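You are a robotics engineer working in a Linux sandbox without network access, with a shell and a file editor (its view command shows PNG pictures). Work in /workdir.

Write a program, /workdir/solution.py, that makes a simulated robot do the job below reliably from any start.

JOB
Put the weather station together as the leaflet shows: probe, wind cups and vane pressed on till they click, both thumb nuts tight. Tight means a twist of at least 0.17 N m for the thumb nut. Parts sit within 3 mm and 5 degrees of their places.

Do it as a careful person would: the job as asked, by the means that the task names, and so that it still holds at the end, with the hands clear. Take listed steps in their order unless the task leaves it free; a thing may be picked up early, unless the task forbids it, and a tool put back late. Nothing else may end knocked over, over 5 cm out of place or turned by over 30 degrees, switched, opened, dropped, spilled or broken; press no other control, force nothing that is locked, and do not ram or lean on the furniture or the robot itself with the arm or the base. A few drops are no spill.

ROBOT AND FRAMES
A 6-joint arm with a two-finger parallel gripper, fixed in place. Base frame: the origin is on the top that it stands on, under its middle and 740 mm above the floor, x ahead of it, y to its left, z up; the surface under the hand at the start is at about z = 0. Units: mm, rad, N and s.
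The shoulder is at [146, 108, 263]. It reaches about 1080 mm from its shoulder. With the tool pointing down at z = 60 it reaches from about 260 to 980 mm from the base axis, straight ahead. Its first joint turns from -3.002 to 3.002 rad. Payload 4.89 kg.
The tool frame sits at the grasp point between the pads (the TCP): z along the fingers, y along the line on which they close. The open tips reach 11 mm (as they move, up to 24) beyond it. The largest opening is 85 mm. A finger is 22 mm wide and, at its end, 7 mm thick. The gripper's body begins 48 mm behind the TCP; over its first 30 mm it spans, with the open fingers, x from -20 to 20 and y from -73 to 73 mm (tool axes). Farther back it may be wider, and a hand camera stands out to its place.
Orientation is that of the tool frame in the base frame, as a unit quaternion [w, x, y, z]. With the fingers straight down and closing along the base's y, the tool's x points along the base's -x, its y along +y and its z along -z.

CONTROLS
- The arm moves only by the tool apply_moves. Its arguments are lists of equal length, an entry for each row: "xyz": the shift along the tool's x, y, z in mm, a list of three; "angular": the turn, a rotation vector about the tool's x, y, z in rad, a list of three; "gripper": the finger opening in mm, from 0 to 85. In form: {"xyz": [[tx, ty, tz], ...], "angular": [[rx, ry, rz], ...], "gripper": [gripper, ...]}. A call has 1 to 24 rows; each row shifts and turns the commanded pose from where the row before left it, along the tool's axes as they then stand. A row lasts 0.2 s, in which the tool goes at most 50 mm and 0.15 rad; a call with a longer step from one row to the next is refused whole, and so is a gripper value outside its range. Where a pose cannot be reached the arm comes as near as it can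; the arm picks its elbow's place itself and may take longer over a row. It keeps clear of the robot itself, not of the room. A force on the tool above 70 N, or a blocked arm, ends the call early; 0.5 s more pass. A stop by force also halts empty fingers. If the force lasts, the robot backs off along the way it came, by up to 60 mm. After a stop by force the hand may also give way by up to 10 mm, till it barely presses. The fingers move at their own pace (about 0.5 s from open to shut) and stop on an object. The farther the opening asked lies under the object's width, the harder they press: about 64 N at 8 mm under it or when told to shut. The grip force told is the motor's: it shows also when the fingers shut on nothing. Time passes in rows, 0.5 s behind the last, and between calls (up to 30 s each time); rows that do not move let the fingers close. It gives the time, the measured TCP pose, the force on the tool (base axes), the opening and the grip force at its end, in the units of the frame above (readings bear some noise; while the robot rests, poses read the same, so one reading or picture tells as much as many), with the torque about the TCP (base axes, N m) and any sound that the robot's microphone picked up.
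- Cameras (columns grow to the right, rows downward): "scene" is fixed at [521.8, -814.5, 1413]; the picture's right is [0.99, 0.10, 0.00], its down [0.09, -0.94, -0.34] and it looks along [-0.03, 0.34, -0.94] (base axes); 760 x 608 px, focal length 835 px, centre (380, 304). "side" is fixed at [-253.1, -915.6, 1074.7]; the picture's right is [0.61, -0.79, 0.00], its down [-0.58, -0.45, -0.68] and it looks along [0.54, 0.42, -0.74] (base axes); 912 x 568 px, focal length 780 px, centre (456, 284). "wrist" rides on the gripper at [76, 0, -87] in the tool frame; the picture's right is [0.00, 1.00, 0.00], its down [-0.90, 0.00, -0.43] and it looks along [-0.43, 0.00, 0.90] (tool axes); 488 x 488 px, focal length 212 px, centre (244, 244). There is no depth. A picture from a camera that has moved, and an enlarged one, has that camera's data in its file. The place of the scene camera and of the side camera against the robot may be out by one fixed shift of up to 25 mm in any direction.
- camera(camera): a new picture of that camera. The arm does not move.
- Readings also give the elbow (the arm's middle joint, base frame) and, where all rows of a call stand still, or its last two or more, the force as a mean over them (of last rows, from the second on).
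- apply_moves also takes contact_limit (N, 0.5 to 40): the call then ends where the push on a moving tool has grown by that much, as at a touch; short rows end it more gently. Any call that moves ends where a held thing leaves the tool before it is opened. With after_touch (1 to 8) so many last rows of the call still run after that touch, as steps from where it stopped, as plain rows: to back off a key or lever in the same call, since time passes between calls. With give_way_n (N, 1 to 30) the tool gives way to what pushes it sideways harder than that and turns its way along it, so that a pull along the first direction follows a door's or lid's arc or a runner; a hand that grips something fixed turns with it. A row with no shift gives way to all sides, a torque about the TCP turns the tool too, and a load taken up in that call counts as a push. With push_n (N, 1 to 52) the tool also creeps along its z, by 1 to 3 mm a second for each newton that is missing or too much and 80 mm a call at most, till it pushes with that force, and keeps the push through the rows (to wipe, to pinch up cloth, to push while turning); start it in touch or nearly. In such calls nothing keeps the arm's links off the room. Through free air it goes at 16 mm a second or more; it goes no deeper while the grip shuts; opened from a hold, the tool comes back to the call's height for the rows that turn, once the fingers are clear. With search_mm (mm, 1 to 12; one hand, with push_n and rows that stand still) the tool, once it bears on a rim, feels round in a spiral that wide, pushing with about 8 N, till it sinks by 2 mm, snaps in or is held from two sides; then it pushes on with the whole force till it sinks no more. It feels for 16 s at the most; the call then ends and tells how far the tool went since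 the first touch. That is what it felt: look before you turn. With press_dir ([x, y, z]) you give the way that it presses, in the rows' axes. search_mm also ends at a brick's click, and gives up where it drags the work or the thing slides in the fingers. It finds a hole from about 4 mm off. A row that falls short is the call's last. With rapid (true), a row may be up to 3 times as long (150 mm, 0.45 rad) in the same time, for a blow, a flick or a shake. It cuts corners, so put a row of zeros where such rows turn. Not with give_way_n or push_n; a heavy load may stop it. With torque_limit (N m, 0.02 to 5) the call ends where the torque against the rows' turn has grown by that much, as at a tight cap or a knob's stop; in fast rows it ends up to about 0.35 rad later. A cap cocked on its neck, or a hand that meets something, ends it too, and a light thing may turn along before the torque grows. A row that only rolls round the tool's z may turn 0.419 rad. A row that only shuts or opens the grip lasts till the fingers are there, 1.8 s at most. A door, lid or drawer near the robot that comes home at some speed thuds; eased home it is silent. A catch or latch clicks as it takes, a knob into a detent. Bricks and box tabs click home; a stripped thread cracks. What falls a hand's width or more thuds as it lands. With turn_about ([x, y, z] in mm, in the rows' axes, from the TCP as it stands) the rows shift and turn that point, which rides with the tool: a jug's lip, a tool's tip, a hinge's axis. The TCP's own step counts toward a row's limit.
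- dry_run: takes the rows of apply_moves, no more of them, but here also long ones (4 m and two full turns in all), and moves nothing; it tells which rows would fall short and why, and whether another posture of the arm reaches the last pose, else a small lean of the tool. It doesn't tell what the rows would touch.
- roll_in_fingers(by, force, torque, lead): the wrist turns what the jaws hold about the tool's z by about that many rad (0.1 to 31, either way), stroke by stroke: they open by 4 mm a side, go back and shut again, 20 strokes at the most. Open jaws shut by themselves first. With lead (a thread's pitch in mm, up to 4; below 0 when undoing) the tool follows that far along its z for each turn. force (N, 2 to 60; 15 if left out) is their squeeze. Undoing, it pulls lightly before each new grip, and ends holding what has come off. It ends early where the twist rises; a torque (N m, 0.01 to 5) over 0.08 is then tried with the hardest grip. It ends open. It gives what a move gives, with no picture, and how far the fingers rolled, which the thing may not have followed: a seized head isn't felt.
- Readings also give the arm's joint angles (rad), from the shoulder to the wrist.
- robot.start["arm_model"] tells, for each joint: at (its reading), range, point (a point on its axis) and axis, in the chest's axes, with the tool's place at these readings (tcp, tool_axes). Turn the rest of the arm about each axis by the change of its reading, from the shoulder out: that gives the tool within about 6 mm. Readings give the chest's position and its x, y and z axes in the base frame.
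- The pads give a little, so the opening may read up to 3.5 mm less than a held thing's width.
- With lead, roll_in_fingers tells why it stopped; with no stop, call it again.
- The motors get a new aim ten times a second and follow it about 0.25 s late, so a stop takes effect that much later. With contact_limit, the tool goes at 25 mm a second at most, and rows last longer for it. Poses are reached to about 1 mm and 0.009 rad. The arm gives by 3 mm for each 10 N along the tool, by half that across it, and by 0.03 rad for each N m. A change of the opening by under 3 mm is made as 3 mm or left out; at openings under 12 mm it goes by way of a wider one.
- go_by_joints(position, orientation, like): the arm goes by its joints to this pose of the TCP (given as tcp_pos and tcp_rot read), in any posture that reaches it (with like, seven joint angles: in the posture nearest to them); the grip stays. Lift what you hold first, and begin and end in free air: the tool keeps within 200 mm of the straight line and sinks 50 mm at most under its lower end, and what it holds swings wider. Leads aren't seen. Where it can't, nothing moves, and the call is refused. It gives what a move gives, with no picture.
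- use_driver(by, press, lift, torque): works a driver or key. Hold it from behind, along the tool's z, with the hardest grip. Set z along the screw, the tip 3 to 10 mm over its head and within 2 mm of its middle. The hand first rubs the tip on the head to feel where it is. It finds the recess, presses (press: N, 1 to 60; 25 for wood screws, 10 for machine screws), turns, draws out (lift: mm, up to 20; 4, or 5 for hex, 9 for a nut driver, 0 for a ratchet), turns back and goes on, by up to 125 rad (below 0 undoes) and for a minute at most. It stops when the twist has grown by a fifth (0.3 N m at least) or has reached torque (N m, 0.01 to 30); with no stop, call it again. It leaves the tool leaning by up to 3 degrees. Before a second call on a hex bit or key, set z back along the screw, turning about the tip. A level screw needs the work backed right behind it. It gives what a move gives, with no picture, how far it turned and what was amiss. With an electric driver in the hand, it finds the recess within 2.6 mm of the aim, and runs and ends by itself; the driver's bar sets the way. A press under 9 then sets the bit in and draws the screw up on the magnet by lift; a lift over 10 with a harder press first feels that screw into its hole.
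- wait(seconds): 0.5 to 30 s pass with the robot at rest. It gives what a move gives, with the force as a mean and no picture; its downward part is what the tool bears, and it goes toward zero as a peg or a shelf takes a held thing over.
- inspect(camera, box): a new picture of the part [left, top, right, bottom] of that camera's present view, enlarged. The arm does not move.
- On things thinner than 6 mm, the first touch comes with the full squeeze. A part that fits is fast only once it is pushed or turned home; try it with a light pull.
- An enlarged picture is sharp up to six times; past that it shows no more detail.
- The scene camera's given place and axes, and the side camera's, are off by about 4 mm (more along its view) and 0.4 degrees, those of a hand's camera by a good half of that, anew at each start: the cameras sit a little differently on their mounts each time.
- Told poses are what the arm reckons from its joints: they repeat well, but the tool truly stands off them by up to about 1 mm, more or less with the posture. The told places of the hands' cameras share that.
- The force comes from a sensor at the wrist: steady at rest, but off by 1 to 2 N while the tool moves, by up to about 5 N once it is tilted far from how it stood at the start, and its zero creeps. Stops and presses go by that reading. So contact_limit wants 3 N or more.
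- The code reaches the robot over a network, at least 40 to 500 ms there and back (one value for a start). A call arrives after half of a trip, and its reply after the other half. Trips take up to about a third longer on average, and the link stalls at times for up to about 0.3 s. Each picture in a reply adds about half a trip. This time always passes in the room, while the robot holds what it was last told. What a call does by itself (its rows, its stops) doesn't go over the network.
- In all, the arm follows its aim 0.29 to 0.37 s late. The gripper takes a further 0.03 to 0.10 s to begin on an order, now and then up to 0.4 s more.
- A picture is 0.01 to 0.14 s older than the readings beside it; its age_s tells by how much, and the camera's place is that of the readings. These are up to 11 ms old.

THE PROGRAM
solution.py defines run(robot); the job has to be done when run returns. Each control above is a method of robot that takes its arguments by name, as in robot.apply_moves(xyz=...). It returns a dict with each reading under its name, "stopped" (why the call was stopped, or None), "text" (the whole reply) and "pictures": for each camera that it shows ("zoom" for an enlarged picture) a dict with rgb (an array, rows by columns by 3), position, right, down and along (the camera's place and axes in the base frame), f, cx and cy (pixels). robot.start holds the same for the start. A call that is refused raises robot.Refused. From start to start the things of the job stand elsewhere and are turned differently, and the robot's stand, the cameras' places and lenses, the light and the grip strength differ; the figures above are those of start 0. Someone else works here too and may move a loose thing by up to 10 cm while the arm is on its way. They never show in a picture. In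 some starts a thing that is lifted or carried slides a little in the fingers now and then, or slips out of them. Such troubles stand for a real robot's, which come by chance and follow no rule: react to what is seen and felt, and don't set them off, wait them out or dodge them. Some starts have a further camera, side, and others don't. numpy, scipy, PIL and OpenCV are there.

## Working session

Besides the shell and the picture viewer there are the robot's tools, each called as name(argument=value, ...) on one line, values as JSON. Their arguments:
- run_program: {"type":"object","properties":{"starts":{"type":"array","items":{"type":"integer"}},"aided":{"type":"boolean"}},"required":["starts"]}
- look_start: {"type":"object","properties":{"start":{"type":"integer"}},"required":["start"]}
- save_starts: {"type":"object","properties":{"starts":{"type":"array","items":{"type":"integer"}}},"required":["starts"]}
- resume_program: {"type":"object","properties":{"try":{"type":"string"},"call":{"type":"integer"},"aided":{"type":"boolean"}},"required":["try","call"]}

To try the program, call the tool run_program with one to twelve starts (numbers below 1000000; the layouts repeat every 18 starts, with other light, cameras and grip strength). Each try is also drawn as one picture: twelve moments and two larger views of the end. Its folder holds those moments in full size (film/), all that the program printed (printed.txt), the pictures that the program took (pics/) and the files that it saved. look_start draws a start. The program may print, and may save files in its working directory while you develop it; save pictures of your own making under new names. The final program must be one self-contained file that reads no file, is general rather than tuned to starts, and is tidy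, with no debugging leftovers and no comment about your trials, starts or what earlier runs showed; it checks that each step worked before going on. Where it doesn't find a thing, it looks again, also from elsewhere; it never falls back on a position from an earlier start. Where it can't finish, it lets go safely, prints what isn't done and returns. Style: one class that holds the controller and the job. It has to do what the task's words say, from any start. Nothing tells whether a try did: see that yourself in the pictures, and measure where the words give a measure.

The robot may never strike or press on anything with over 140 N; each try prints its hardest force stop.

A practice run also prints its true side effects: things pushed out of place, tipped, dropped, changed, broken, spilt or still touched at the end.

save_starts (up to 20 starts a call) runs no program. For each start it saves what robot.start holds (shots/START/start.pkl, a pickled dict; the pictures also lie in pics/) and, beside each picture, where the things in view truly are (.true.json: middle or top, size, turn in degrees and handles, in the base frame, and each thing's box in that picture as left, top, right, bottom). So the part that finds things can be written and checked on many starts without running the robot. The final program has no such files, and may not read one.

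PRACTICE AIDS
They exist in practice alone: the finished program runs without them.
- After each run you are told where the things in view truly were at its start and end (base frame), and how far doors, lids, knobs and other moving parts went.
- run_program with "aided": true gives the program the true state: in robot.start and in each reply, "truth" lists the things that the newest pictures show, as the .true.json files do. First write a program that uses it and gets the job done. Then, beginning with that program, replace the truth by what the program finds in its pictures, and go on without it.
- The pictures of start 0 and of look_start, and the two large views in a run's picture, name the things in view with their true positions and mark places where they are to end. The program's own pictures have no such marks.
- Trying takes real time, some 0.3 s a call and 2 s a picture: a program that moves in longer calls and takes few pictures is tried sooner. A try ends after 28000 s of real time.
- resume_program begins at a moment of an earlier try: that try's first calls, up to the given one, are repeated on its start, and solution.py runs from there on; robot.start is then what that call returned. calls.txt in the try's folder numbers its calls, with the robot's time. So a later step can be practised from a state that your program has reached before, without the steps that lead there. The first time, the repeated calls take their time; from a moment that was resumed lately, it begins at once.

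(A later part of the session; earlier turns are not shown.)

View /workdir/runs/031_start118/film.png

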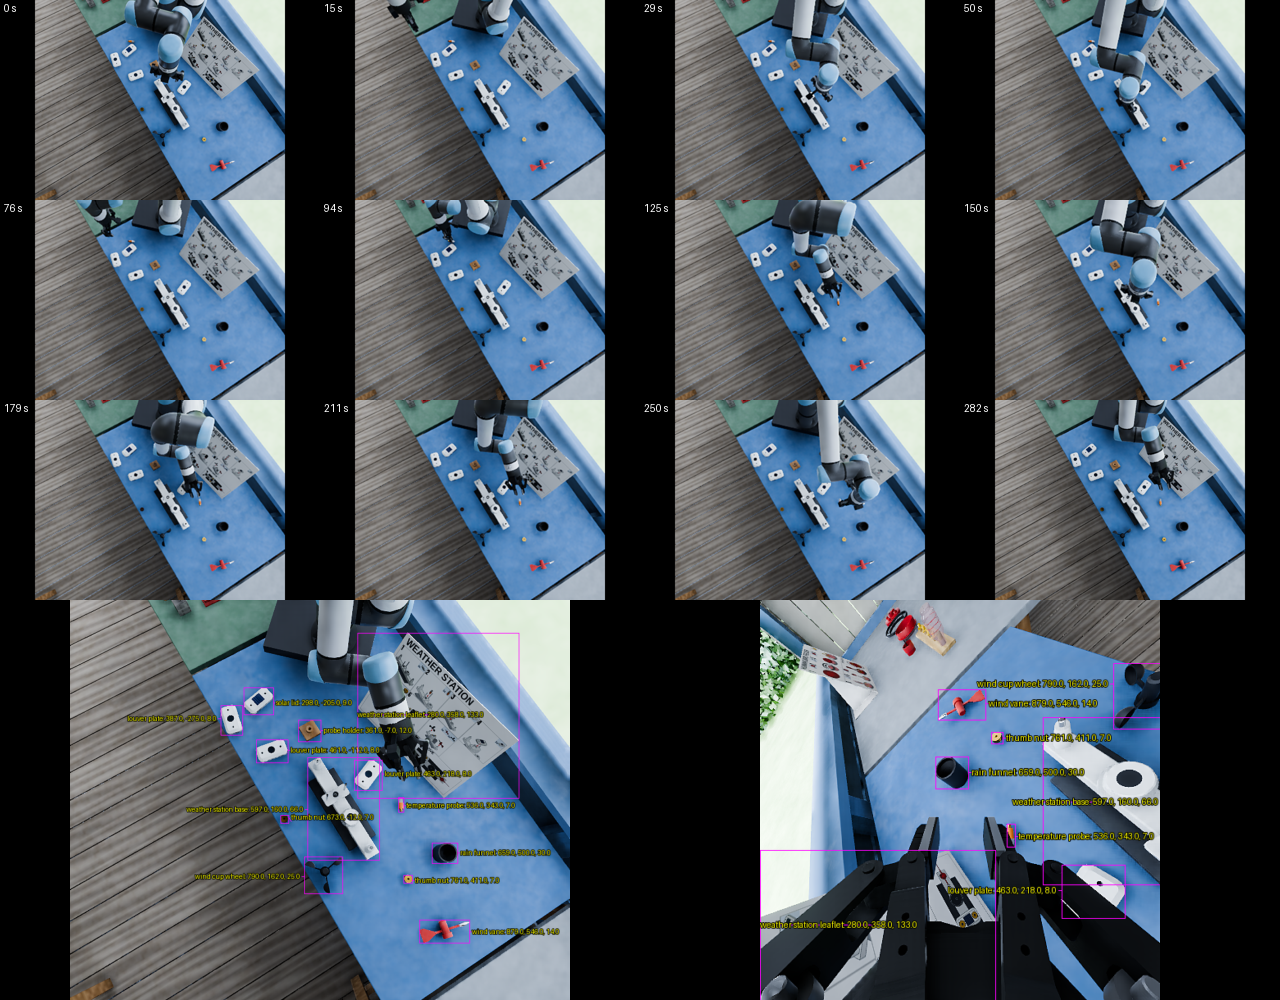

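```bash
cd /workdir; ls dev dev/src; wc -l dev/src/*; cat dev/src/60_ctrl.py | sed -n 1,430p
```

```text
dev:
col.py
col2.py
d1.py
d2.py
d3.py
d4.py
d5.py
d6.py
d7.py
d8.py
dims.py
e1.py
e2.py
e3.py
e4.py
e5.py
e6.py
e7.py
e8.py
e9.py
fix0.pkl
fm.py
hooks.py
lib0.py
load.py
mk.sh
mkscenes.py
mont.py
resume.txt
scenes.pkl
sm.py
src
src_027
st.py
sub.py
t_arm.py
t_col.py
t_det.py
t_fall.py
t_leaf.py
t_plan.py
tri.py
view

dev/src:
10_geom.py
20_parts.py
25_arm.py
30_vision.py
40_detect.py
50_plan.py
60_ctrl.py
  202 dev/src/10_geom.py
  132 dev/src/20_parts.py
  115 dev/src/25_arm.py
  113 dev/src/30_vision.py
  168 dev/src/40_detect.py
   92 dev/src/50_plan.py
  845 dev/src/60_ctrl.py
 1667 total


# ---------------------------------------------------------------- the controller

APPROACH, SAFE_HEIGHT, WIDE_OPEN = 45, 400, 85
NUT_TORQUE, THREAD_PITCH, PRESS_FORCE = .26, 1, 52
FIXED, CONVINCING, STATION_SHIFT, LEANING, MOST_SLANT = 1e-5, .36, 42, 1.2, 1.74


class Assembler:
    """Drives the robot through the job. A step that goes wrong raises RuntimeError and is tried anew."""

    def __init__(self, robot):
        self.robot, self.done = robot, 0
        self.clicked = self.leaflet_measured = self.sparing_leaflet = False
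        self.note(robot.start)
        self.opening = WIDE_OPEN
        self.lenses = {name: make_view(robot.start["pictures"][name]) for name in ("wrist", "scene")}
        self.mount = inverse(self.tool) @ self.lenses["wrist"].told
        self.fixes = {name: np.eye(4) for name in self.lenses}
        self.station = self.home = self.leaflet = self.leaflet_home = self.held = self.overview = self.fallen = None
        self.things, self.fitted, self.bearings, self.mishaps = [], [], [], []

    # ------------------------------------------------------------ moving

    def note(self, reply):
        self.tool = pose(reply["tcp_pos"], Rotation.from_quat(np.roll(reply["tcp_rot"], -1)).as_rotvec())
        self.joints = np.delete(reply["joint angles"], 2)
        self.width, self.force = reply["gripper_width"], np.array(reply["ft_force"])
        self.clicked |= any(sound in str(reply.get("heard")) for sound in ("snap", "click"))
        return reply

    def send(self, *poses, **options):
        """Moves the tool along straight lines through these poses; tells whether a touch ended the move."""
        path = [self.tool]
        for goal in poses:
            start = path[-1]
            count = int(max(apart(start, goal) / 45, norm(turn_of(inverse(start) @ goal)) / .14)) + 1
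            path += [between(start, goal, (k + 1) / count) for k in range(count)]
        rows = [inverse(a) @ b for a, b in zip(path, path[1:])]
        for first in range(0, len(rows), 24):
            batch = rows[first:first + 24]
            reply = self.note(self.robot.apply_moves(
                xyz=[row[:3, 3].round(3).tolist() for row in batch],
                angular=[turn_of(row).round(5).tolist() for row in batch],
                gripper=[float(self.opening)] * len(batch), **options))
            if reply["stopped"]:
                if "contact_limit" in options and "as much as was asked" in reply["stopped"]:
                    return True
                raise RuntimeError(reply["stopped"])
        return False

    def settle(self, goal, tolerance=.35):
        """Corrects the tool's pose until it reads as the goal."""
        for _ in range(5):
            miss = self.tool[:3, 3] - goal[:3, 3]
            if norm(miss * (1, 1, .4)) < tolerance and norm(turn_of(inverse(goal) @ self.tool)) < .008:
                return
            self.send(goal, goal)

    def set_fingers(self, opening):
        if opening != self.opening:
            self.opening = opening
            self.send(*[self.tool] * 4)

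    def held_thing(self):
        return thing_at(self.held.kind, self.tool @ self.held.frame)

    def table(self):
        """The height of the table top as the arm reckons it."""
        return self.station.frame[2, 3] if self.station else 0

    def built(self):
        """The station with what is fitted to it."""
        if not self.station:
            return []
        return [self.station] + [thing_at(each.kind, self.station.frame @ each.frame) for each in self.fitted]

    def obstacles(self, without=None):
        solids = STAND + shape_of(*self.built(), *(thing for thing in self.things if thing is not without))
        return solids + (shape_of(self.leaflet) if self.leaflet else [])

    def room(self, path, opening, solids, load=None, margins=None):
        """The narrowest gap that the hand, its load and the arm leave at these joint angles."""
        if any(joints is None for joints in path):
            return -99.
        hand = hand_balls(round(opening))
        if load:
            points = carry(load.frame, PARTS[load.kind].points)
            hand = np.vstack([hand, np.c_[points, np.ones(len(points))]])
        spheres = np.vstack([np.vstack([moved(links(joints)[-1], hand) + (0, 0, 0, margin),
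                                        arm_balls(joints) + (0, 0, 0, margin / 2)])
                             for joints, margin in zip(path, margins or [0] * len(path))])
        heights = spheres[:, 2] - spheres[:, 3] - self.table()
        return min(clearance(spheres, solids), heights[(spheres[:, 3] > 7) | (heights < 0)].min())

    def route(self, goal):
        """Joint angles along a free way to the goal, as low as may be, or None."""
        end, solids, opening = joints_for(goal), self.obstacles(), self.width
        if self.room([end], opening, solids, self.held) < 1:
            return None
        least = min(1, self.room([self.joints], opening, solids, self.held) - 2)
        for berth, stops in product((18, 5), detours(self.tool, goal, self.held)):
            if any(joints is None for joints in stops):
                continue
            path = sweep([self.joints, *stops, end])
            tools = [links(joints)[-1] for joints in path]
            margins = [berth * min(1, apart(tool, tools[0]) / 90, apart(tool, goal) / 90) for tool in tools]
            if self.room(path, opening, solids, self.held, margins) > least:
                return path
        return None

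    def travel(self, goal):
        """Goes to the goal through free air; tells whether there was a way."""
        path = self.route(goal)
        if path is None:
            return False
        model_error = self.tool[:3, 3] - links(self.joints)[-1][:3, 3]
        tools = [pose(model_error * (1 - k / len(path))) @ links(joints)[-1] for k, joints in enumerate(path)]
        if self.leaflet and shoulder_gap([joints[0] for joints in path], shape_of(self.leaflet)) < 0:
            if self.sparing_leaflet:
                return False
            self.leaflet_measured = False
        self.send(*tools[1:], goal)
        if apart(self.tool, goal) > 12:
            raise RuntimeError("the arm did not get where it was sent")
        return True

    def wariness(self, tool):
        """A cost for tool poses like those in which something has gone wrong."""
        return sum(2 for bad in self.mishaps if apart(tool, bad) < 70 and norm(turn_of(inverse(bad) @ tool)) < .3)

    def travel_to_any(self, choices, suits=lambda goal: True):
        """Goes to the cheapest of these (pose, cost) choices that suits and can be reached."""
        ranked = [(cost + np.abs(joints - self.joints)[[0, 3, 4, 5]].sum() / 3 + strain(joints) + self.wariness(goal), k, goal)
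                  for k, (goal, cost) in enumerate(choices) if (joints := joints_for(goal)) is not None]
        return any(map(self.travel, islice((goal for cost, _, goal in sorted(ranked) if cost < 99 and suits(goal)), 30)))

    # ------------------------------------------------------------ looking

    def look(self, camera="wrist", points=None):
        """A new picture, enlarged round these points if any are given, with the robot marked in it."""
        if points is None:
            picture = self.robot.camera(camera=camera)["pictures"][camera]
        else:
            lens = self.lenses[camera]
            pixels = project(lens, points, self.tool @ self.mount @ self.fixes[camera])
            limit = np.array(lens.rgb.shape[1::-1])
            size = int(np.clip(np.ptp(pixels, axis=0).max() + 14, limit.max() / 6 + 1, limit.min()))
            corner = np.clip((pixels.min(0) + pixels.max(0) - size) / 2, 0, limit - size).astype(int)
            picture = self.robot.inspect(camera=camera, box=np.r_[corner, corner + size].tolist())["pictures"]["zoom"]
        view = make_view(picture, self.fixes[camera])
        view.hiders = placed(self.tool, hand_shape(self.width))
        if camera == "wrist":
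            blank_out(view, np.zeros((0, 4)), view.hiders)
        else:
            body = np.vstack([arm_balls(self.joints), moved(self.tool, hand_balls(WIDE_OPEN))])
            blank_out(view, body + (0, 0, 0, 14 if self.station else 26), STAND)
        return view

    def look_down_at(self, point, distance, past=()):
        """Takes the hand camera to where it sees a point past the stand, the leaflet and these things, if it can."""
        hiders = STAND + shape_of(*past, *([self.leaflet] if self.leaflet else []))

        def unhidden(tool):
            return clearance(balls(point, carry(tool, CAMERA[:3, 3]), (3, 30), 80), hiders) > 0

        return self.travel_to_any(viewpoints(point, distance), unhidden)

    def look_closely(self, thing):
        return self.look("wrist", carry(thing.frame, PARTS[thing.kind].points))

    def measure(self, thing, views, slack, turning=True):
        """Refines where a thing stands, known to `slack` mm; tells whether the views show it there."""
        others = [each for each in self.built() + self.things if apart(each.frame, thing.frame) > .01]
        others = shape_of(*others, *([self.held_thing()] if self.held else []))
        model, pivot, start = PARTS[thing.kind], pose(middle_of(thing)), thing.frame
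        rocking = thing.kind == "vane" and lean_of(start) > 1
        spread = (slack, slack, *((.15, .04, .04) if rocking else [FIXED] * 3), slack / model.radius if turning else FIXED)
        values, thing.score = fit_edges([altered(view, hiders=view.hiders + others) for view in views], model.shape,
                                        lambda v, seen: (nudged(start, pivot, v), seen.frame), spread, slack)
        if thing.score > CONVINCING:
            thing.frame = nudged(start, pivot, values)
        return thing.score > CONVINCING

    def update_things(self, view, centre, radius):
        """Replaces what is known of the loose things round a point by what this view shows."""
        blank_out(view, np.zeros((0, 4)), shape_of(*self.built()) + (shape_of(self.leaflet)[:1] if self.leaflet else []))
        found = [thing_at(each.kind, raised(each.frame, self.table()), each.score)
                 for each in detect(view, LOOSE, centre, radius, fallen=self.fallen)]
        bare = colour_maps(view)["table"] > 0

        def superseded(old):
            covered = outline(view, old)
            return (covered.any() and bare[covered].mean() > .6) or any(
                (covered & outline(view, new)).sum() > .25 * covered.sum() > 0 for new in found)

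        self.things = [old for old in self.things if not superseded(old)] + found
        return found

    def survey(self):
        """Puts a scene picture together from two with the arm in different places."""
        if self.tool[2, 3] < 150:
            self.travel_to_any((raised(self.tool, height), -height / 100) for height in (100, 200))
        view = self.look("scene")
        if not self.bearings:
            sighted = detect(view, ["station", "plate", "vane", "funnel", "wheel"], SHOULDER * (1, 1, 0), 1050)
            self.bearings = [np.arctan2(*(middle_of(each) - SHOULDER)[1::-1]) for each in sighted if each.score > .55]
            self.bearings = self.bearings or [self.joints[0] + .3]
        asides = []
        for bearing in np.linspace(min(self.bearings), max(self.bearings), 7):
            goal = spin(Z, bearing) @ pose((440, 0, SAFE_HEIGHT)) @ DOWN
            goal[:2, 3] += SHOULDER[:2]
            trial = altered(view, shown=np.ones_like(view.shown))
            blank_out(trial, arm_balls(joints_for(goal)) + (0, 0, 0, 30), [])
            asides.append((goal, 400 * np.mean((trial.shown + view.shown) == 0)))
        self.travel_to_any(asides)
        second = self.look("scene")
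        view.rgb = np.where(second.shown[..., None] > 0, second.rgb, view.rgb)
        view.shown, view.hiders = np.maximum(view.shown, second.shown), []
        view.bare = colour_maps(view)["table"] > 0
        self.overview = view
        return view

    def find_station(self):
        """Finds the station in the scene camera, then measures it with the hand camera."""
        self.station = None
        for _ in range(3):
            view = self.survey()
            for rough in detect(view, ["station"], SHOULDER * (1, 1, 0), 1050)[:2]:
                self.leaflet = self.leaflet or self.find_leaflet(view, rough)
                if self.look_down_at(middle_of(rough), 400):
                    close = self.look()
                    for station in detect(close, ["station"], middle_of(rough), 130)[:1]:
                        if self.measure(station, [close], 5):
                            self.station = station
                            return rough
        raise RuntimeError("the station is not to be seen")

    @staticmethod
    def find_leaflet(view, station):
        view = altered(view, shown=view.shown.copy())
        blank_out(view, np.zeros((0, 4)), shape_of(station))

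        def faces_station(frame):
            away = (frame[:3, 3] - middle_of(station))[:2]
            return norm(away) > 140 and unit(away) @ frame[:2, 1] > .7

        best = None
        for leaflet in detect(view, ["leaflet"], middle_of(station), 540, faces_station):
            start = leaflet.frame
            values, share = fit_edges([view], PARTS["leaflet"].shape, lambda v, seen: (nudged(start, start, v), seen.frame),
                                      (15, 15, 1, 1e-3, 1e-3, .1), 16)
            if not best or leaflet.score + share > best.score:
                best = thing_at("leaflet", nudged(start, start, values) if share > .3 else start, leaflet.score + share)
        return best

    def check_leaflet(self):
        """Measures the leaflet with the hand camera, since the arm passes closely over it; tells whether it could."""
        known, seen, self.leaflet_measured = self.leaflet, None, True
        if known and self.look_down_at(carry(known.frame, (0, -70, 190)), 400):
            view = self.look()
            found = detect(view, ["leaflet"], middle_of(known), 150, lambda frame: frame[:3, 0] @ known.frame[:3, 0] > .8)
            seen = next((each for each in found + [known] if self.measure(each, [view], 12)), None)
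        self.leaflet, self.leaflet_measured = seen or known, True
        return seen is not None

    def slide_leaflet(self, goal):
        """Takes the leaflet by its upper edge and slides it to a place."""
        edge = self.leaflet.frame @ BOARD @ pose((0, 156, -1.5))
        self.slide(self.leaflet, [edge @ pose(X * along, X * PI / 2) @ spin(Y, lean) @ spin(Z, turn)
                                  for along, lean, turn in product((0, 60), (0, .4, -.4), (0, PI))],
                   44, (goal - self.leaflet.frame[:3, 3]) * (1, 1, 0))
        if not self.check_leaflet() or norm((goal - self.leaflet.frame[:3, 3])[:2]) > 15:
            raise RuntimeError("the leaflet did not go where it was slid")

    def clear_shoulder(self):
        """Slides the leaflet aside, for the time being, if it stands where the shoulder's housing would sweep it off."""
        def gap(shift):
            return shoulder_gap(np.arange(-2, 1.2, .04), placed(pose(shift), shape_of(self.leaflet)))

        view = self.look("scene")
        for rough in detect(view, ["station"], SHOULDER * (1, 1, 0), 1050)[:1]:
            self.leaflet = self.find_leaflet(view, rough)
        self.sparing_leaflet = True
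        with suppress(RuntimeError):
            if self.leaflet and gap(0 * X) < 15 and self.check_leaflet() and gap(0 * X) < -4:
                along, self.leaflet_home = self.leaflet.frame[:3, 0], self.leaflet.frame[:3, 3]
                away = along * np.sign(along @ (self.leaflet_home - SHOULDER))
                self.slide_leaflet(self.leaflet_home + away * next((far for far in range(15, 120, 5) if gap(away * far) > 12), 120))
        self.sparing_leaflet = False
        self.leaflet = self.leaflet if self.leaflet_measured else None

    def calibrate(self):
        """Measures the station, and the hand camera's true place on the gripper, in views from all sides."""
        views, start = [], self.station.frame
        first = yaw_of(self.tool @ DOWN) + self.joints[5]
        for x, turn, lean in ((40, 2.4, 0), (40, 1.6, .6), (SPEED_X + 20, .8, 0), (40, .8, 0), (40, 0, .6),
                              (VANE_X - 20, -.8, 0), (40, -.8, 0), (40, -1.6, .6), (40, -2.4, 0)):
            points = carry(start, list(product((x - 75, x + 75), (-45, 45), (50, ROD_TOP))))
            facing = spin(Z, first + turn) @ spin(Y, -lean) @ DOWN
            if any(self.travel(facing_point(facing, points.mean(0), distance)) for distance in (215, 260)):
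                views.append(self.look("wrist", points))
                views[-1].hiders += shape_of(*self.built()[1:])
        if len(views) < 3:
            raise RuntimeError("the hand cannot get round the station")
        values, share = fit_edges(views, PARTS["station"].shape,
                                  lambda v, seen: (nudged(start, start, v), seen.told @ pose(v[6:9], v[9:])),
                                  (4, 4, 2, FIXED, FIXED, .02, 2.5, 2.5, 4, .005, .005, .005), 6)
        if share < CONVINCING:
            raise RuntimeError("the views of the station do not agree")
        self.station.frame, self.fixes["wrist"] = nudged(start, start, values), pose(values[6:9], values[9:])

    def register_overview(self, rough):
        """Corrects the scene camera's place so that it shows the station where it truly is."""
        view = self.overview
        start = pose((middle_of(self.station) - middle_of(rough)) * (1, 1, 0)) @ view.frame
        values, share = fit_edges([view], PARTS["station"].shape, lambda v, seen: (self.station.frame, pose(v) @ start),
                                  (4, 4, 12), 6)
        view.frame = pose(values) @ start if share > .3 else start
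        self.fixes["scene"] = inverse(view.told) @ view.frame

    def prepare(self):
        self.send(raised(self.tool, max(0, SAFE_HEIGHT - self.tool[2, 3])))
        self.clear_shoulder()
        rough = self.find_station()
        self.calibrate()
        self.home = self.station.frame[:3, 3]
        self.register_overview(rough)
        if not self.leaflet_measured:
            self.leaflet = self.find_leaflet(self.overview, self.station)
        self.update_things(self.overview, middle_of(self.station), 900)

    def sight(self, kind, point):
        """Looks round a point from above; returns the thing of this kind that lies nearest to it, if any."""
        if not self.look_down_at(np.append(point[:2], 8), 270, [self.station]):
            return None
        self.set_fingers(WIDE_OPEN)
        view = self.look()
        found = [thing for thing in self.update_things(view, point, 190) if thing.kind == kind]
        for thing in sorted(found, key=lambda thing: norm(middle_of(thing) - point)):
            views = [self.look_closely(thing)]
            if kind == self.fallen and abs(thing.frame[2, 2]) > .9 and any(lean_of(fall) > 3 for fall in PARTS[kind].falls):
                self.tell_way_up(thing, views)
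            if self.measure(thing, views, 3):
                return thing
        return None

    def tell_way_up(self, thing, views):
        """Decides, with a further view at a slant, which way up a flat thing has landed."""
        if self.travel_to_any(choice for choice in viewpoints(middle_of(thing), 210) if lean_of(choice[0]) < PI - .45):
            views.append(self.look_closely(thing))
        shares = []
        for _ in range(2):
            thing.frame = thing.frame @ overturned(PARTS[thing.kind].top)
            self.measure(thing, views, 3)
            shares.append(thing.score + .05 * thing.frame[2, 2])
        if shares[0] > shares[1]:
            thing.frame = thing.frame @ overturned(PARTS[thing.kind].top)

    def bare_table(self, point, radius):
        """What share of a ring round a point the scene camera has shown as bare table."""
        pixels = project(self.overview, point + COMPASS * radius).astype(int)
        pixels = pixels[in_picture(self.overview, pixels)]
        return self.overview.bare[pixels[:, 1], pixels[:, 0]].sum() / len(COMPASS)

    def find(self, kind):
        """A loose thing of this kind, measured closely: looked for where it was seen, then everywhere."""
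        for again in (False, True):
            if again:
                self.update_things(self.survey(), middle_of(self.station), 900)
            guesses = [thing for thing in self.things if thing.kind == kind]
            for guess in sorted(guesses, key=lambda thing: remoteness(middle_of(thing)) / 10 - thing.score):
                thing = self.sight(kind, middle_of(guess))
                if thing:
                    return thing
        beam_ends = carry(self.station.frame, [X * (SPEED_X - 16), X * (VANE_X + 16)])
        round_about = carry(self.station.frame, list(product((40, -200, 280, -440, 520), (-130, 130), [0])))
        for point in [*beam_ends, *(spot for spot in round_about if self.bare_table(spot, 90) > .3)]:
            thing = self.sight(kind, point)
            if thing:
                return thing
        raise RuntimeError(f"no loose {kind} is to be seen")

    # ------------------------------------------------------------ taking things

    def plan(self, thing, targets, rise):
        """The best way to take a thing and bring it down, from `rise` above, to one of these (pose, cost) targets."""
        width, solids = PARTS[thing.kind].width, self.obstacles(without=thing)
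        beside = solids + shape_of(thing)

        @by_pose
        def unease(tool):
            return strain(joints_for(tool)) + self.wariness(tool)

        @by_pose
        def taking(tool):
            path = [joints_for(backed(tool, distance)) for distance in (0, 15, 30, APPROACH)]
            return min((crowding(self.room(path, width + spare, beside)) + cost + strain(path[-1]), width + spare)
                       for spare, cost in ((18, 0), (10, .3)))

        @by_pose
        def setting(tool):
            path = [joints_for(backed(tool, distance)) for distance in (20, APPROACH)]
            path += [joints_for(raised(tool, height)) for height in np.arange(0, rise + 55, 10)]
            return crowding(min(self.room(path, width + spare, solids) for spare in (0, 10))) + strain(path[-1])

        frames, costs, options = np.array([frame for frame, _ in targets]), np.array([cost for _, cost in targets]), []
        for tool, pick_cost in grasps(thing, self.table()) if targets else ():
            ends = frames @ inverse(thing.frame) @ tool
            slants = np.arccos(np.clip(-ends[:, 2, 2], -1, 1))
            totals = costs + pick_cost + unease(tool) + 3 * slants ** 2 + .5 * (ends[:, 2, 0] > .3)
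            options += [(totals[k], tool, ends[k], frames[k]) for k in np.flatnonzero((slants < MOST_SLANT) & (totals < 50))]
        best, lowest = None, 50
        for cost, tool, end, target in sorted(options, key=lambda option: option[0]):
            if cost > lowest - .1:
                break
            if (cost := cost + taking(tool)[0]) < lowest and (cost := cost + unease(end)) < lowest:
                if (cost := cost + setting(end)) < lowest:
                    best, lowest = SimpleNamespace(grasp=inverse(thing.frame) @ tool, opening=taking(tool)[1], target=target), cost
        return best

    def pick(self, thing, plan):
        """Takes the thing as planned, lifts it a little and measures how it sits in the fingers."""
        model = PARTS[thing.kind]
        self.set_fingers(plan.opening)
        if not self.travel(backed(thing.frame @ plan.grasp, APPROACH)):
            self.mishaps.append(thing.frame @ plan.grasp)
            raise RuntimeError(f"there is no free way to the {thing.kind}")
        if not self.measure(thing, [self.look_closely(thing)], 1.5):
```

```bash
cd /workdir; cat dev/src/60_ctrl.py | sed -n 430,860p
```

```text
        if not self.measure(thing, [self.look_closely(thing)], 1.5):
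            raise RuntimeError(f"the {thing.kind} is no longer where it was")
        goal = thing.frame @ plan.grasp
        self.send(backed(goal, 22))
        self.send(backed(goal, 4), contact_limit=6)
        if apart(self.tool, goal) < 7:
            self.settle(backed(goal, 3), .5)
            self.send(goal, contact_limit=6)
        if apart(self.tool, goal) > 2.5:
            self.send(backed(goal, APPROACH))
            raise RuntimeError(f"the fingers met something on their way to the {thing.kind}")
        self.set_fingers(model.width - 7)
        if not -4 < self.width - model.width < 2:
            self.set_fingers(plan.opening)
            self.send(backed(goal, APPROACH))
            raise RuntimeError(f"the fingers did not close on the {thing.kind}")
        self.things = [other for other in self.things if other is not thing]
        self.overview.bare |= cv2.dilate(outline(self.overview, thing).astype(np.uint8), np.ones((9, 9))) > 0
        self.held = thing_at(thing.kind, inverse(self.tool) @ thing.frame, 0)
        self.held.frame[1, 3] -= carry(self.held.frame, Z * model.pinch)[1]
        self.send(raised(self.tool, 14 if thing.frame[2, 3] > DECK else 2), contact_limit=10)
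        self.send(backed(self.tool, APPROACH))
        self.measure_held()

    def measure_held(self):
        """Measures how the held thing sits in the fingers, searching more widely where it seems to have slid."""
        model, known = PARTS[self.held.kind], self.held.frame
        if self.width < model.width - 4.5:
            raise RuntimeError(f"the {self.held.kind} has slipped out of the fingers")
        view = self.look_closely(self.held_thing())
        view.hiders = view.hiders + shape_of(*self.built())
        pivot = pose(carry(known, Z * model.pinch))

        def refit(start, slack, freedom=1.):
            values, share = fit_edges([view], model.shape, lambda v, seen: (self.tool @ nudged(start, pivot, v), seen.frame),
                                      freedom * np.array([slack, .3, slack / 2, .01, slack / 40, slack / 120]), slack)
            return thing_at(self.held.kind, nudged(start, pivot, values), share)

        best = refit(known, 1.8)
        if self.held.score:
            unmoved = refit(known, 1, FIXED)
            best = unmoved if unmoved.score > best.score - .12 else best
        if best.score < .55:
            slid = max((refit(nudged(known, pivot, (x, 0, z, 0, tilt, 0)), 4)
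                        for x, z, tilt in product((-5, 0, 5), (0, 6), (-.2, 0, .2))), key=lambda found: found.score)
            best = slid if slid.score > best.score + .2 else best
        if best.score < CONVINCING:
            raise RuntimeError(f"the {self.held.kind} does not sit in the fingers as it should")
        self.held = best

    def drag(self, thing):
        """Slides a thing toward open table with the shut finger tips pressed on its top; tells whether there was a way."""
        solids, points = self.obstacles(without=thing), carry(thing.frame, PARTS[thing.kind].points)
        body, middle = np.c_[points, np.zeros(len(points))], np.append(middle_of(thing)[:2], points[:, 2].max())
        beside_bore = thing.frame[:3, 1] * 22 * (thing.kind == "plate")
        shifts = []
        for shift in np.vstack([COMPASS * 70, COMPASS * 130]):
            gaps = [clearance(moved(pose(shift * share), body), solids) for share in np.linspace(0, 1, 7)]
            if min(gaps) > min(3, gaps[0] - 1):
                shifts.append((remoteness(middle + shift) - gaps[-1] / 40, shift))
        self.set_fingers(0)
        for _, shift in sorted(shifts, key=lambda each: each[0])[:8]:
            def free(goal):
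                path = [joints_for(pose(shift * share - Z * 25) @ goal) for share in np.linspace(0, 1, 7)]
                return self.room(path, 0, solids) > 2 and max(map(strain, path)) < 99

            spot = middle + beside_bore * np.sign(beside_bore @ shift)
            if self.travel_to_any(((raised(tool, 25), cost) for tool, cost in fingertip_poses(spot)), free):
                if not (self.measure(thing, [self.look_closely(thing)], 3) and self.send(raised(self.tool, -35), contact_limit=3)):
                    raise RuntimeError(f"the {thing.kind} is no longer where it was")
                self.send(*(pose(shift * k / 12) @ self.tool for k in range(1, 13)),
                          push_n=5, press_dir=(-self.tool[2, :3]).tolist())
                thing.frame = pose(shift) @ thing.frame
                self.send(raised(self.tool, 40))
                return True
        return False

    def slide(self, thing, grips, opening, shift):
        """Takes a big thing by one of these grips and slides it along the table."""
        solids = self.obstacles()

        def free(goal):
            return self.room([joints_for(backed(goal, -depth)) for depth in range(0, 91, 15)], opening, solids) > 3

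        self.set_fingers(opening)
        if not self.travel_to_any(((backed(grip, 90), k / 20) for k, grip in enumerate(grips)), free):
            raise RuntimeError(f"the fingers cannot get at the {thing.kind}")
        above = self.tool
        if self.send(backed(above, -90), contact_limit=6):
            self.send(above)
            raise RuntimeError(f"the fingers met something on their way to the {thing.kind}")
        self.set_fingers(0)
        self.send(*(pose(shift * k / 12) @ self.tool for k in range(1, 13)))
        thing.frame = pose(shift) @ thing.frame
        self.set_fingers(opening)
        self.send(backed(self.tool, 90))

    def uncover(self, thing):
        """Takes the station by its beam and slides it a little off a thing that lies under one of the beam's ends."""
        frame, (x, y, _) = self.station.frame, carry(inverse(self.station.frame), middle_of(thing))
        shift, opening = frame[:3, 0] * STATION_SHIFT * np.sign(RAIN_X - x), BEAM_WIDTH + 16
        outline_then = moved(pose(shift) @ frame, np.c_[PARTS["station"].points, np.zeros(len(PARTS["station"].points))])
        if (abs(y) > 50 or not SPEED_X - 60 < x < VANE_X + 60 or norm(frame[:3, 3] + shift - self.home) > STATION_SHIFT + 4
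                or clearance(outline_then, shape_of(*self.things)) < 2):
            raise RuntimeError(f"the fingers cannot get at the {thing.kind}")
        self.slide(self.station, [frame @ pose((along, 0, 34 + tip_reach(opening)), Z * turn) @ spin(Y, lean) @ DOWN
                                  for lean, along, turn in product((0, .25, -.25), (-60, 42.5, 145), (0, PI))], opening, shift)
        self.calibrate()

    def holding_at(self, frame):
        """The tool pose that puts the held thing in this pose."""
        return frame @ inverse(self.held.frame)

    def let_go(self):
        """Opens the fingers and draws them back; returns the thing where it was left."""
        thing, self.held = self.held_thing(), None
        self.set_fingers(PARTS[thing.kind].width + 10)
        self.send(backed(self.tool, APPROACH))
        return thing

    def parking(self, kind, as_fallen=True):
        """The poses in which a thing can be left on bare table in easy reach, with a cost for each.

        One that has landed upside down is left leaning, so that it tips over the right way, or else as it is.
        """
        model, solids, spots = PARTS[kind], self.obstacles(), []
        rests = [(rest, 0) for rest in model.rests]
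        for fall in model.falls if kind == self.fallen else ():
            if lean_of(fall) < 2:
                rests.append((fall, 0))
            else:
                lowest = carry(spin(X, LEANING), model.hulls)[..., 2].min()
                rests += [(raised(spin(X, LEANING), drop - lowest), drop / 10) for drop in (0, 25)] + [(fall, 18)] * as_fallen
        for x, y in product(range(-480, 570, 40), range(-240, 250, 40)):
            spot = carry(self.station.frame, (x, y, 0))
            if remoteness(spot) < 2.5 and self.bare_table(spot, model.radius + 25) > .9:
                gap = clearance(balls(spot, spot + Z * 60, model.radius + 30, 3), solids)
                spots.append((remoteness(spot) + norm(spot - self.tool[:3, 3]) / 400 - gap / 15 + 3, x, y, gap))
        chosen = []
        for cost, x, y, gap in sorted(spots):
            spot = self.station.frame @ pose((x, y, 0))
            if gap > -10 and len(chosen) < 9 and all(apart(spot, other) > 75 for _, other in chosen):
                chosen.append((cost, spot))
        return [(spot @ spin(Z, turn) @ pose(-carry(rest, model.middle) * (1, 1, 0)) @ rest, cost + extra)
                for (cost, spot), (rest, extra), turn in product(chosen, rests, np.arange(12) * PI / 6)]

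    def put_down(self, step):
        """Lays the held thing on the table, if possible so that it can be taken on from there."""
        solids, righted = self.obstacles(), self.parking(step.kind, as_fallen=False)
        goals = [(raised(tool, 25), cost + 3 * (PI - lean_of(tool)) ** 2) for frame, cost in self.parking(step.kind)
                 if PI - lean_of(tool := self.holding_at(frame)) < MOST_SLANT]

        def roomy(goal):
            return self.room([joints_for(raised(goal, -25)), joints_for(backed(goal, 25))], self.width + 10, solids) > -.5

        def handy(goal):
            thing = thing_at(step.kind, raised(goal, -25) @ self.held.frame)
            if not roomy(goal):
                return False
            if lean_of(thing.frame) > 2:
                return self.plan(thing, righted, 0)
            return abs(lean_of(thing.frame) - LEANING) < .1 or self.plan(thing, self.seats(step), step.rise)

        if not (self.travel_to_any(goals, handy) or self.travel_to_any(goals, roomy)):
            raise RuntimeError(f"there is nowhere to put the {step.kind} down")
        self.send(raised(self.tool, -29), contact_limit=4)
        self.things.append(self.let_go())

    # ------------------------------------------------------------ fitting things

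    def seats(self, step):
        """The poses in which a part may be set on its place, with a cost for each; the vane may be turned later."""
        period = PARTS[step.kind].period
        turns = np.arange(0, 2 * PI - .01, period if 0 < period < 2 * PI else PI / 6)
        return [(self.station.frame @ step.seat @ spin(Z, turn), 2 * (period == 2 * PI and turn > 0)) for turn in turns]

    def check_station(self, step, seat):
        """Measures the station afresh round a place, with the held thing carried above or beside it."""
        hover = self.holding_at(raised(self.station.frame @ seat, step.rise + 25))
        mark = step.seat[:3, 3] + Z * step.rise

        def merit(tool):
            hiders = placed(tool, hand_shape(self.width) + shape_of(self.held)) + shape_of(*self.built()[1:])
            seen = visible_edges(altered(self.lenses["wrist"], frame=tool @ self.mount, hiders=hiders),
                                 PARTS["station"].shape, self.station.frame)
            return (seen.scale * np.exp(-norm(seen.points - mark) / 40)).sum() * unit(seen.eye - mark)[2] ** 4

        vantages = [pose(shift) @ hover for shift in (0 * X, *COMPASS[::2] * 40, *COMPASS[1::2] * 80 + Z * 20)]
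        points = mark + np.array(list(product((-50, 50), (-45, 45), (-30, 0))))
        for vantage in islice(filter(self.travel, sorted(vantages, key=merit, reverse=True)), 2):
            if self.measure(self.station, [self.look("wrist", carry(self.station.frame, points))], 2.5, turning=False):
                return
        raise RuntimeError("the station is not to be seen where it was")

    def set_on(self, step, seat):
        """Lowers the held thing onto its place by touch; where it catches at the entry, tries round about."""
        for attempt, offset in enumerate(((0, 0), (0, 0), (1, 0), (-1, 0), (0, 1), (0, -1), (2, 0), (-2, 0))):
            if attempt < 2:
                self.check_station(step, seat)
            sideways = unit(self.holding_at(self.station.frame @ seat)[:3, 1] * (1, 1, 0))
            frame = pose(.9 * (offset[0] * np.cross(sideways, Z) + offset[1] * sideways)) @ self.station.frame @ seat
            if not self.travel(self.holding_at(raised(frame, step.rise + 15))):
                self.mishaps.append(self.holding_at(frame))
                raise RuntimeError(f"there is no free way to the place of the {step.name}")
            self.measure_held()
            above = self.holding_at(raised(frame, step.rise + 3))
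            if not self.send(above, contact_limit=5):
                self.settle(above)
                self.send(raised(self.tool, -step.rise - 7), contact_limit=7)
            if (inverse(frame) @ self.held_thing().frame)[2, 3] < step.rest + 2:
                return
            self.send(raised(above, 12), contact_limit=15)
        raise RuntimeError(f"the {step.name} would not go on")

    def press(self, limit):
        """Pushes straight down in small steps until it clicks or the force reaches the limit, then eases off."""
        start, unloaded, depth = self.tool, self.force, 0
        while not self.clicked and depth < 36 and norm(self.force - unloaded) < limit:
            depth += 2
            self.send(*[raised(self.tool, -2)] * 2)
        self.send(raised(self.tool, depth - (start - self.tool)[2, 3]))

    @staticmethod
    def turned_off(step, frame):
        """Whether a part that is to be pressed home points the wrong way in this pose on the station."""
        period = PARTS[step.kind].period
        return step.fastening == "click" and period > 0 and abs(wrap(yaw_of(frame), period)) > .045

    def leave_on(self, step, seat):
        """Records that a part now rests on the station, and whether it is fast."""
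        fast = self.clicked if step.fastening == "click" else not step.fastening
        self.fitted.append(altered(thing_at(step.kind, raised(seat, 0 if fast else step.rest)), fast=fast))

    def bring(self, step, thing):
        """Takes a part to its place and leaves it there; where it lies awkwardly, only moves it somewhere better."""
        self.clicked = False
        plan = self.plan(thing, self.seats(step), step.rise)
        if plan:
            seat = inverse(self.station.frame) @ plan.target
            self.pick(thing, plan)
            self.set_on(step, seat)
            self.clicked = False
            if step.fastening == "click" and not self.turned_off(step, seat):
                self.press(26)
            self.leave_on(step, seat)
            self.let_go()
        elif plan := self.plan(thing, self.parking(thing.kind), 0):
            self.pick(thing, plan)
            self.put_down(step)
        elif not self.drag(thing):
            self.uncover(thing)

    def check_part(self):
        """Looks at the part last set on the station and notes how it is turned; forgets it if it is not there."""
        thing = self.built()[-1]
        for distance in (190, 230, 170):
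            if self.look_down_at(middle_of(thing), distance) and self.measure(thing, [self.look_closely(thing)], 2):
                record = self.fitted[-1]
                record.frame = record.frame @ spin(Z, yaw_of(inverse(self.station.frame @ record.frame) @ thing.frame))
                return thing
            self.mishaps.append(self.tool)
        self.fitted.pop()
        raise RuntimeError(f"the {thing.kind} is not on the station")

    def hover_over(self, step, height, opening):
        """Takes the upright hand to a part's place, with the tips of these fingers `height` above its seat."""
        goal = self.station.frame @ step.seat @ pose(Z * (height + tip_reach(opening)))
        self.set_fingers(opening)
        if not self.travel_to_any((goal @ spin(Z, turn) @ pose(Z * 25) @ DOWN, 0) for turn in np.arange(12) * PI / 6):
            raise RuntimeError(f"there is no free way to the {step.name}")
        goal = goal @ spin(Z, yaw_of(inverse(goal) @ self.tool @ DOWN)) @ DOWN
        if self.send(goal, contact_limit=6):
            raise RuntimeError(f"the fingers met something above the {step.name}")
        self.settle(goal)
        return goal

    def feel_top(self, step, force=0):
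        """Touches a part's top with the shut fingers, presses on it if asked, and tells how far it stands off its seat."""
        margin = step.rest + 6
        above = self.hover_over(step, PARTS[step.kind].top + margin, 0)
        self.send(backed(above, -margin - 4), contact_limit=3)
        self.press(force)
        height = margin - apart(self.tool, above)
        self.send(backed(above, 25))
        return height

    def press_home(self, step):
        self.clicked = False
        self.feel_top(step, PRESS_FORCE)
        if not self.clicked and self.feel_top(step) > .8:
            raise RuntimeError(f"the {step.name} did not click")

    def tighten(self, step):
        """Runs the nut down its rod until the twist reaches the torque, and feels that it is seated."""
        opening, height = PARTS["nut"].width + 10, self.fitted[-1].frame[2, 3] - step.seat[2, 3]
        above = self.hover_over(step, 24, opening)
        for _ in range(4):
            goal = backed(above, max(height + 3.5, 5) - 24)
            if self.send(pose(goal[:3, 3] - self.tool[:3, 3]) @ self.tool, contact_limit=6):
                raise RuntimeError(f"the fingers met something at the {step.name}")
            self.settle(pose(goal[:3, 3] - self.tool[:3, 3]) @ self.tool)
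            reply = self.note(self.robot.roll_in_fingers(by=31 if height > 3 else 16, force=15, torque=NUT_TORQUE,
                                                         lead=THREAD_PITCH))
            height -= reply["fingers rolled"] / (2 * PI) * THREAD_PITCH
            if reply["stopped"]:
                break
        self.send(backed(self.tool, APPROACH))
        height = self.feel_top(step)
        self.fitted[-1].frame = raised(step.seat, max(height, 0))
        if "torque" not in str(reply["stopped"]) or height > 1.5:
            raise RuntimeError(f"the {step.name} did not come tight")

    # ------------------------------------------------------------ the job

    def relocate_station(self):
        """Makes sure that the station stands where it stood, and else measures it anew."""
        if not self.look_down_at(middle_of(self.station), 400):
            raise RuntimeError("there is no free way to the station")
        seen, known = altered(self.station), self.station.frame
        if self.measure(seen, [self.look()], 4) and norm(carry(seen.frame - known, [X * SPEED_X, X * VANE_X])).max() < 4:
            return
        for found in detect(self.look(), ["station"], middle_of(seen), 200, lambda frame: frame[:3, 0] @ known[:3, 0] > .5)[:1]:
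            self.station.frame = raised(found.frame, known[2, 3])
            if not self.measure(self.station, [self.look()], 6):
                self.station.frame = known
        self.calibrate()

    def recover(self, step):
        """Gets the hand clear and empty, and makes sure of where the station is."""
        self.send(*[self.tool] * 3)
        if self.held and self.width < PARTS[self.held.kind].width - 4.5:
            lost, self.held, self.fallen = self.held_thing(), None, self.held.kind
            place = inverse(self.station.frame @ step.seat) @ lost.frame
            if norm(place[:2, 3]) < 4 and len(self.fitted) == self.done:
                self.leave_on(step, step.seat @ spin(Z, yaw_of(place)))
            else:
                self.things.append(thing_at(lost.kind, pose(middle_of(lost) * (1, 1, 0)) @ PARTS[lost.kind].rests[0], 2))
        if not self.held:
            self.set_fingers(min(WIDE_OPEN, self.width + 6))
            self.send(backed(self.tool, 25), contact_limit=20)
        self.send(raised(self.tool, np.clip(190 - self.tool[2, 3], 0, 110)), contact_limit=20)
        self.relocate_station()
        if self.held:
            self.put_down(step)

    def advance(self, step):
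        """Does what is next for a step of the leaflet; tells whether the step is now seen to be done."""
        if len(self.fitted) == self.done:
            if not self.leaflet_measured:
                self.check_leaflet()
            self.bring(step, self.find(step.kind))
            return False
        thing, record = self.check_part(), self.fitted[-1]
        if record.fast:
            return True
        if self.turned_off(step, record.frame):
            self.fitted.pop()
            self.things.append(thing)
            self.bring(step, thing)
        else:
            (self.press_home if step.fastening == "click" else self.tighten)(step)
            record.frame, record.fast = raised(record.frame, (step.seat - record.frame)[2, 3]), True
        return False

    def fit(self, step):
        """Carries out one step of the leaflet, in as many rounds as it takes."""
        self.mishaps, troubles, troubled = [], [], False
        for _ in range(20):
            try:
                if troubled:
                    self.recover(step)
                troubled = False
                if self.advance(step):
                    return
            except (RuntimeError, self.robot.Refused) as error:
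                print(f"{step.name}: {error}")
                self.mishaps.append(self.tool)
                troubles.append(str(error))
                troubled = True
                if troubles.count(str(error)) > 3:
                    break
        raise RuntimeError(f"the {step.name} could not be fitted")

    def stand_down(self):
        """Sets down what the fingers hold on whatever is below it, and lifts the hand clear."""
        if self.held:
            self.send(raised(self.tool, -self.tool[2, 3]), contact_limit=4)
            self.let_go()
        self.send(raised(self.tool, max(0, 250 - self.tool[2, 3])), contact_limit=15)

    def put_leaflet_back(self):
        for _ in range(3):
            with suppress(RuntimeError, self.robot.Refused):
                self.sparing_leaflet = False
                self.check_leaflet()
                self.sparing_leaflet = shoulder_gap(self.joints[:1], shape_of(self.leaflet)) > 0
                return self.slide_leaflet(self.leaflet_home)
        print("Not done: the leaflet is not back in its place.")

    def work(self):
        try:
            self.prepare()
            for step in STEPS[self.done:]:
                self.fit(step)
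                self.done += 1
            print("The weather station is assembled.")
        except (RuntimeError, self.robot.Refused) as error:
            print(f"Stopped: {error}. Not done: {', '.join(step.name for step in STEPS[self.done:])}.")
        with suppress(RuntimeError, self.robot.Refused):
            self.stand_down()
        if self.leaflet_home is not None:
            self.put_leaflet_back()


def run(robot):
    Assembler(robot).work()
```

```bash
cd /workdir; cat dev/src/50_plan.py
```

```text
# ---------------------------------------------------------------- ways of taking and viewing things

def grasps(thing, table):
    """The tool poses from which the fingers can take a thing where it lies, with a cost for each."""
    model = PARTS[thing.kind]
    sides = (PI / 2, -PI / 2) if model.period == PI else np.arange(24) * PI / 12
    lying = lean_of(thing.frame) > 1
    degrees = [0, 6, 12, 18, 25, 32]
    if lying:
        degrees = [30, 37, 44, 51, 58, 75, 90, 105, 125, 135] if lean_of(thing.frame) < 2 else [125, 132, 139, 146, 156, 168, 180]
    for side, lean in product(sides, np.unique(wrap(np.radians([*degrees, *np.negative(degrees)])).round(4))):
        tool = thing.frame @ pose(Z * model.pinch, Z * side) @ spin(Y, lean) @ DOWN
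        tool = backed(tool, tip_reach(model.width) - model.bite)
        slant, roll = PI - lean_of(tool), abs(tool[2, 1])
        if slant > 1 or roll > .52:
            continue
        tips = [(x, y * (model.width / 2 + 12), tip_reach(model.width)) for x in (-11, 11) for y in (-1, 1)]
        up = unit(Z - tool[2, 1] * tool[:3, 1])
        tool = pose(up * max(0, table + 1.2 - carry(tool, tips)[:, 2].min()) / up[2]) @ tool
        if carry(inverse(thing.frame) @ tool, tips)[:, 2].min() < model.pinch + 5 or lying:
            yield tool, 2 * roll + slant ** 2 * (1 if lying else 6)


def fingertip_poses(point):
    """Tool poses in which the lowest edge of the shut fingers touches a point, with a cost for each."""
    outward = unit((point - SHOULDER) * (1, 1, 0))
    for lean, quarter in product(np.arange(-4, 5) * .2, range(4)):
        facing = spin(np.cross(outward, Z), lean) @ spin(Z, np.arctan2(outward[1], outward[0]) + quarter * PI / 2) @ DOWN
        tips = carry(facing, list(product((-11, 11), (-7, 7), [tip_reach(0)])))
        yield pose(point - tips[tips[:, 2] < tips[:, 2].min() + .1].mean(0)) @ facing, 3 * abs(lean)


def facing_point(facing, target, distance):
    """The tool pose, turned as `facing`, whose camera sees the target from this distance, clear of the fingers."""
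    return pose(target - carry(facing @ CAMERA, unit(np.array([0, -.32, 1])) * distance)) @ facing


def viewpoints(target, distance):
    """Tool poses from which the hand camera looks down at a point, with a cost for each."""
    across = np.cross(unit((target - SHOULDER) * (1, 1, 0)), Z)
    for lean in [across * angle for angle in (0, .25, -.25, .5, -.5, .75)] + [*COMPASS * .8]:
        for yaw in np.arange(12) * PI / 6:
            yield facing_point(pose(turn=lean) @ spin(Z, yaw) @ DOWN, target, distance), 4 * norm(lean)


def lifted(tool, height, outward):
    """The joints for this pose raised to a height and moved outward, or as near to that as the arm reaches."""
    way = unit((tool[:3, 3] - SHOULDER) * (1, 1, 0))
    for shift in (0, -40, 40, -80, 80, -130, 130, -200, -280, -400):
        joints = joints_for(pose(way * (outward + shift) + Z * max(0, height - tool[2, 3])) @ tool)
        if joints is not None and joints[1] > -.38:
            return joints
    return None


def detours(start, goal, load):
    """Lists of stops, as joint angles, on ways from one tool pose to another; those that keep a load low come first."""
    if load and norm((goal - start)[:2, 3]) > 170:
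        climb = np.diff([carry(tool @ load.frame, PARTS[load.kind].points)[:, 2].min() for tool in (start, goal)])[0]
        for beside in sorted((pose(way * 130) @ goal for way in COMPASS), key=lambda tool: apart(tool, start))[:6 * (climb > 50)]:
            yield [joints_for(raised(beside, -climb)), joints_for(beside)]
    for outward, height in product((0, 130, -130), (0, 130, 180, 230, 290, 350, 430)):
        yield [lifted(start, height, outward), lifted(goal, height, outward)]


def sweep(stops):
    """Joint angles in small steps along straight lines in joint space, pausing at each stop."""
    path = [stops[0]]
    for start, end in zip(stops, stops[1:]):
        if np.abs(end - start).max() > .008:
            count = max(np.abs(end - start).max() / .11, apart(links(start)[-1], links(end)[-1]) / 32)
            path += [*np.linspace(start, end, int(count) + 2)[1:], end]
    return path + [stops[-1]]


def strain(joints):
    """A cost for postures near the ends of the arm's reach or of its joints' ranges."""
    if joints is None or abs(joints[4] - PI / 2) > 1.25 or joints[1] < -.38:
        return 99
    return 3 * max(0, .5 - joints[2]) + 8 * max(0, -.05 - joints[1]) + .04 * joints[5] ** 2 + 2 * max(0, abs(joints[5]) - 2.7)


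def remoteness(point):
    """A cost for places far from the middle of the arm's reach."""
    return abs(norm((point - SHOULDER)[:2]) - 600) / 100


def crowding(gap):
    """A cost for passing things closely."""
    return 99 if gap < 1.5 else .15 * max(0, 8 - gap) + .6 * max(0, 4 - gap)
```

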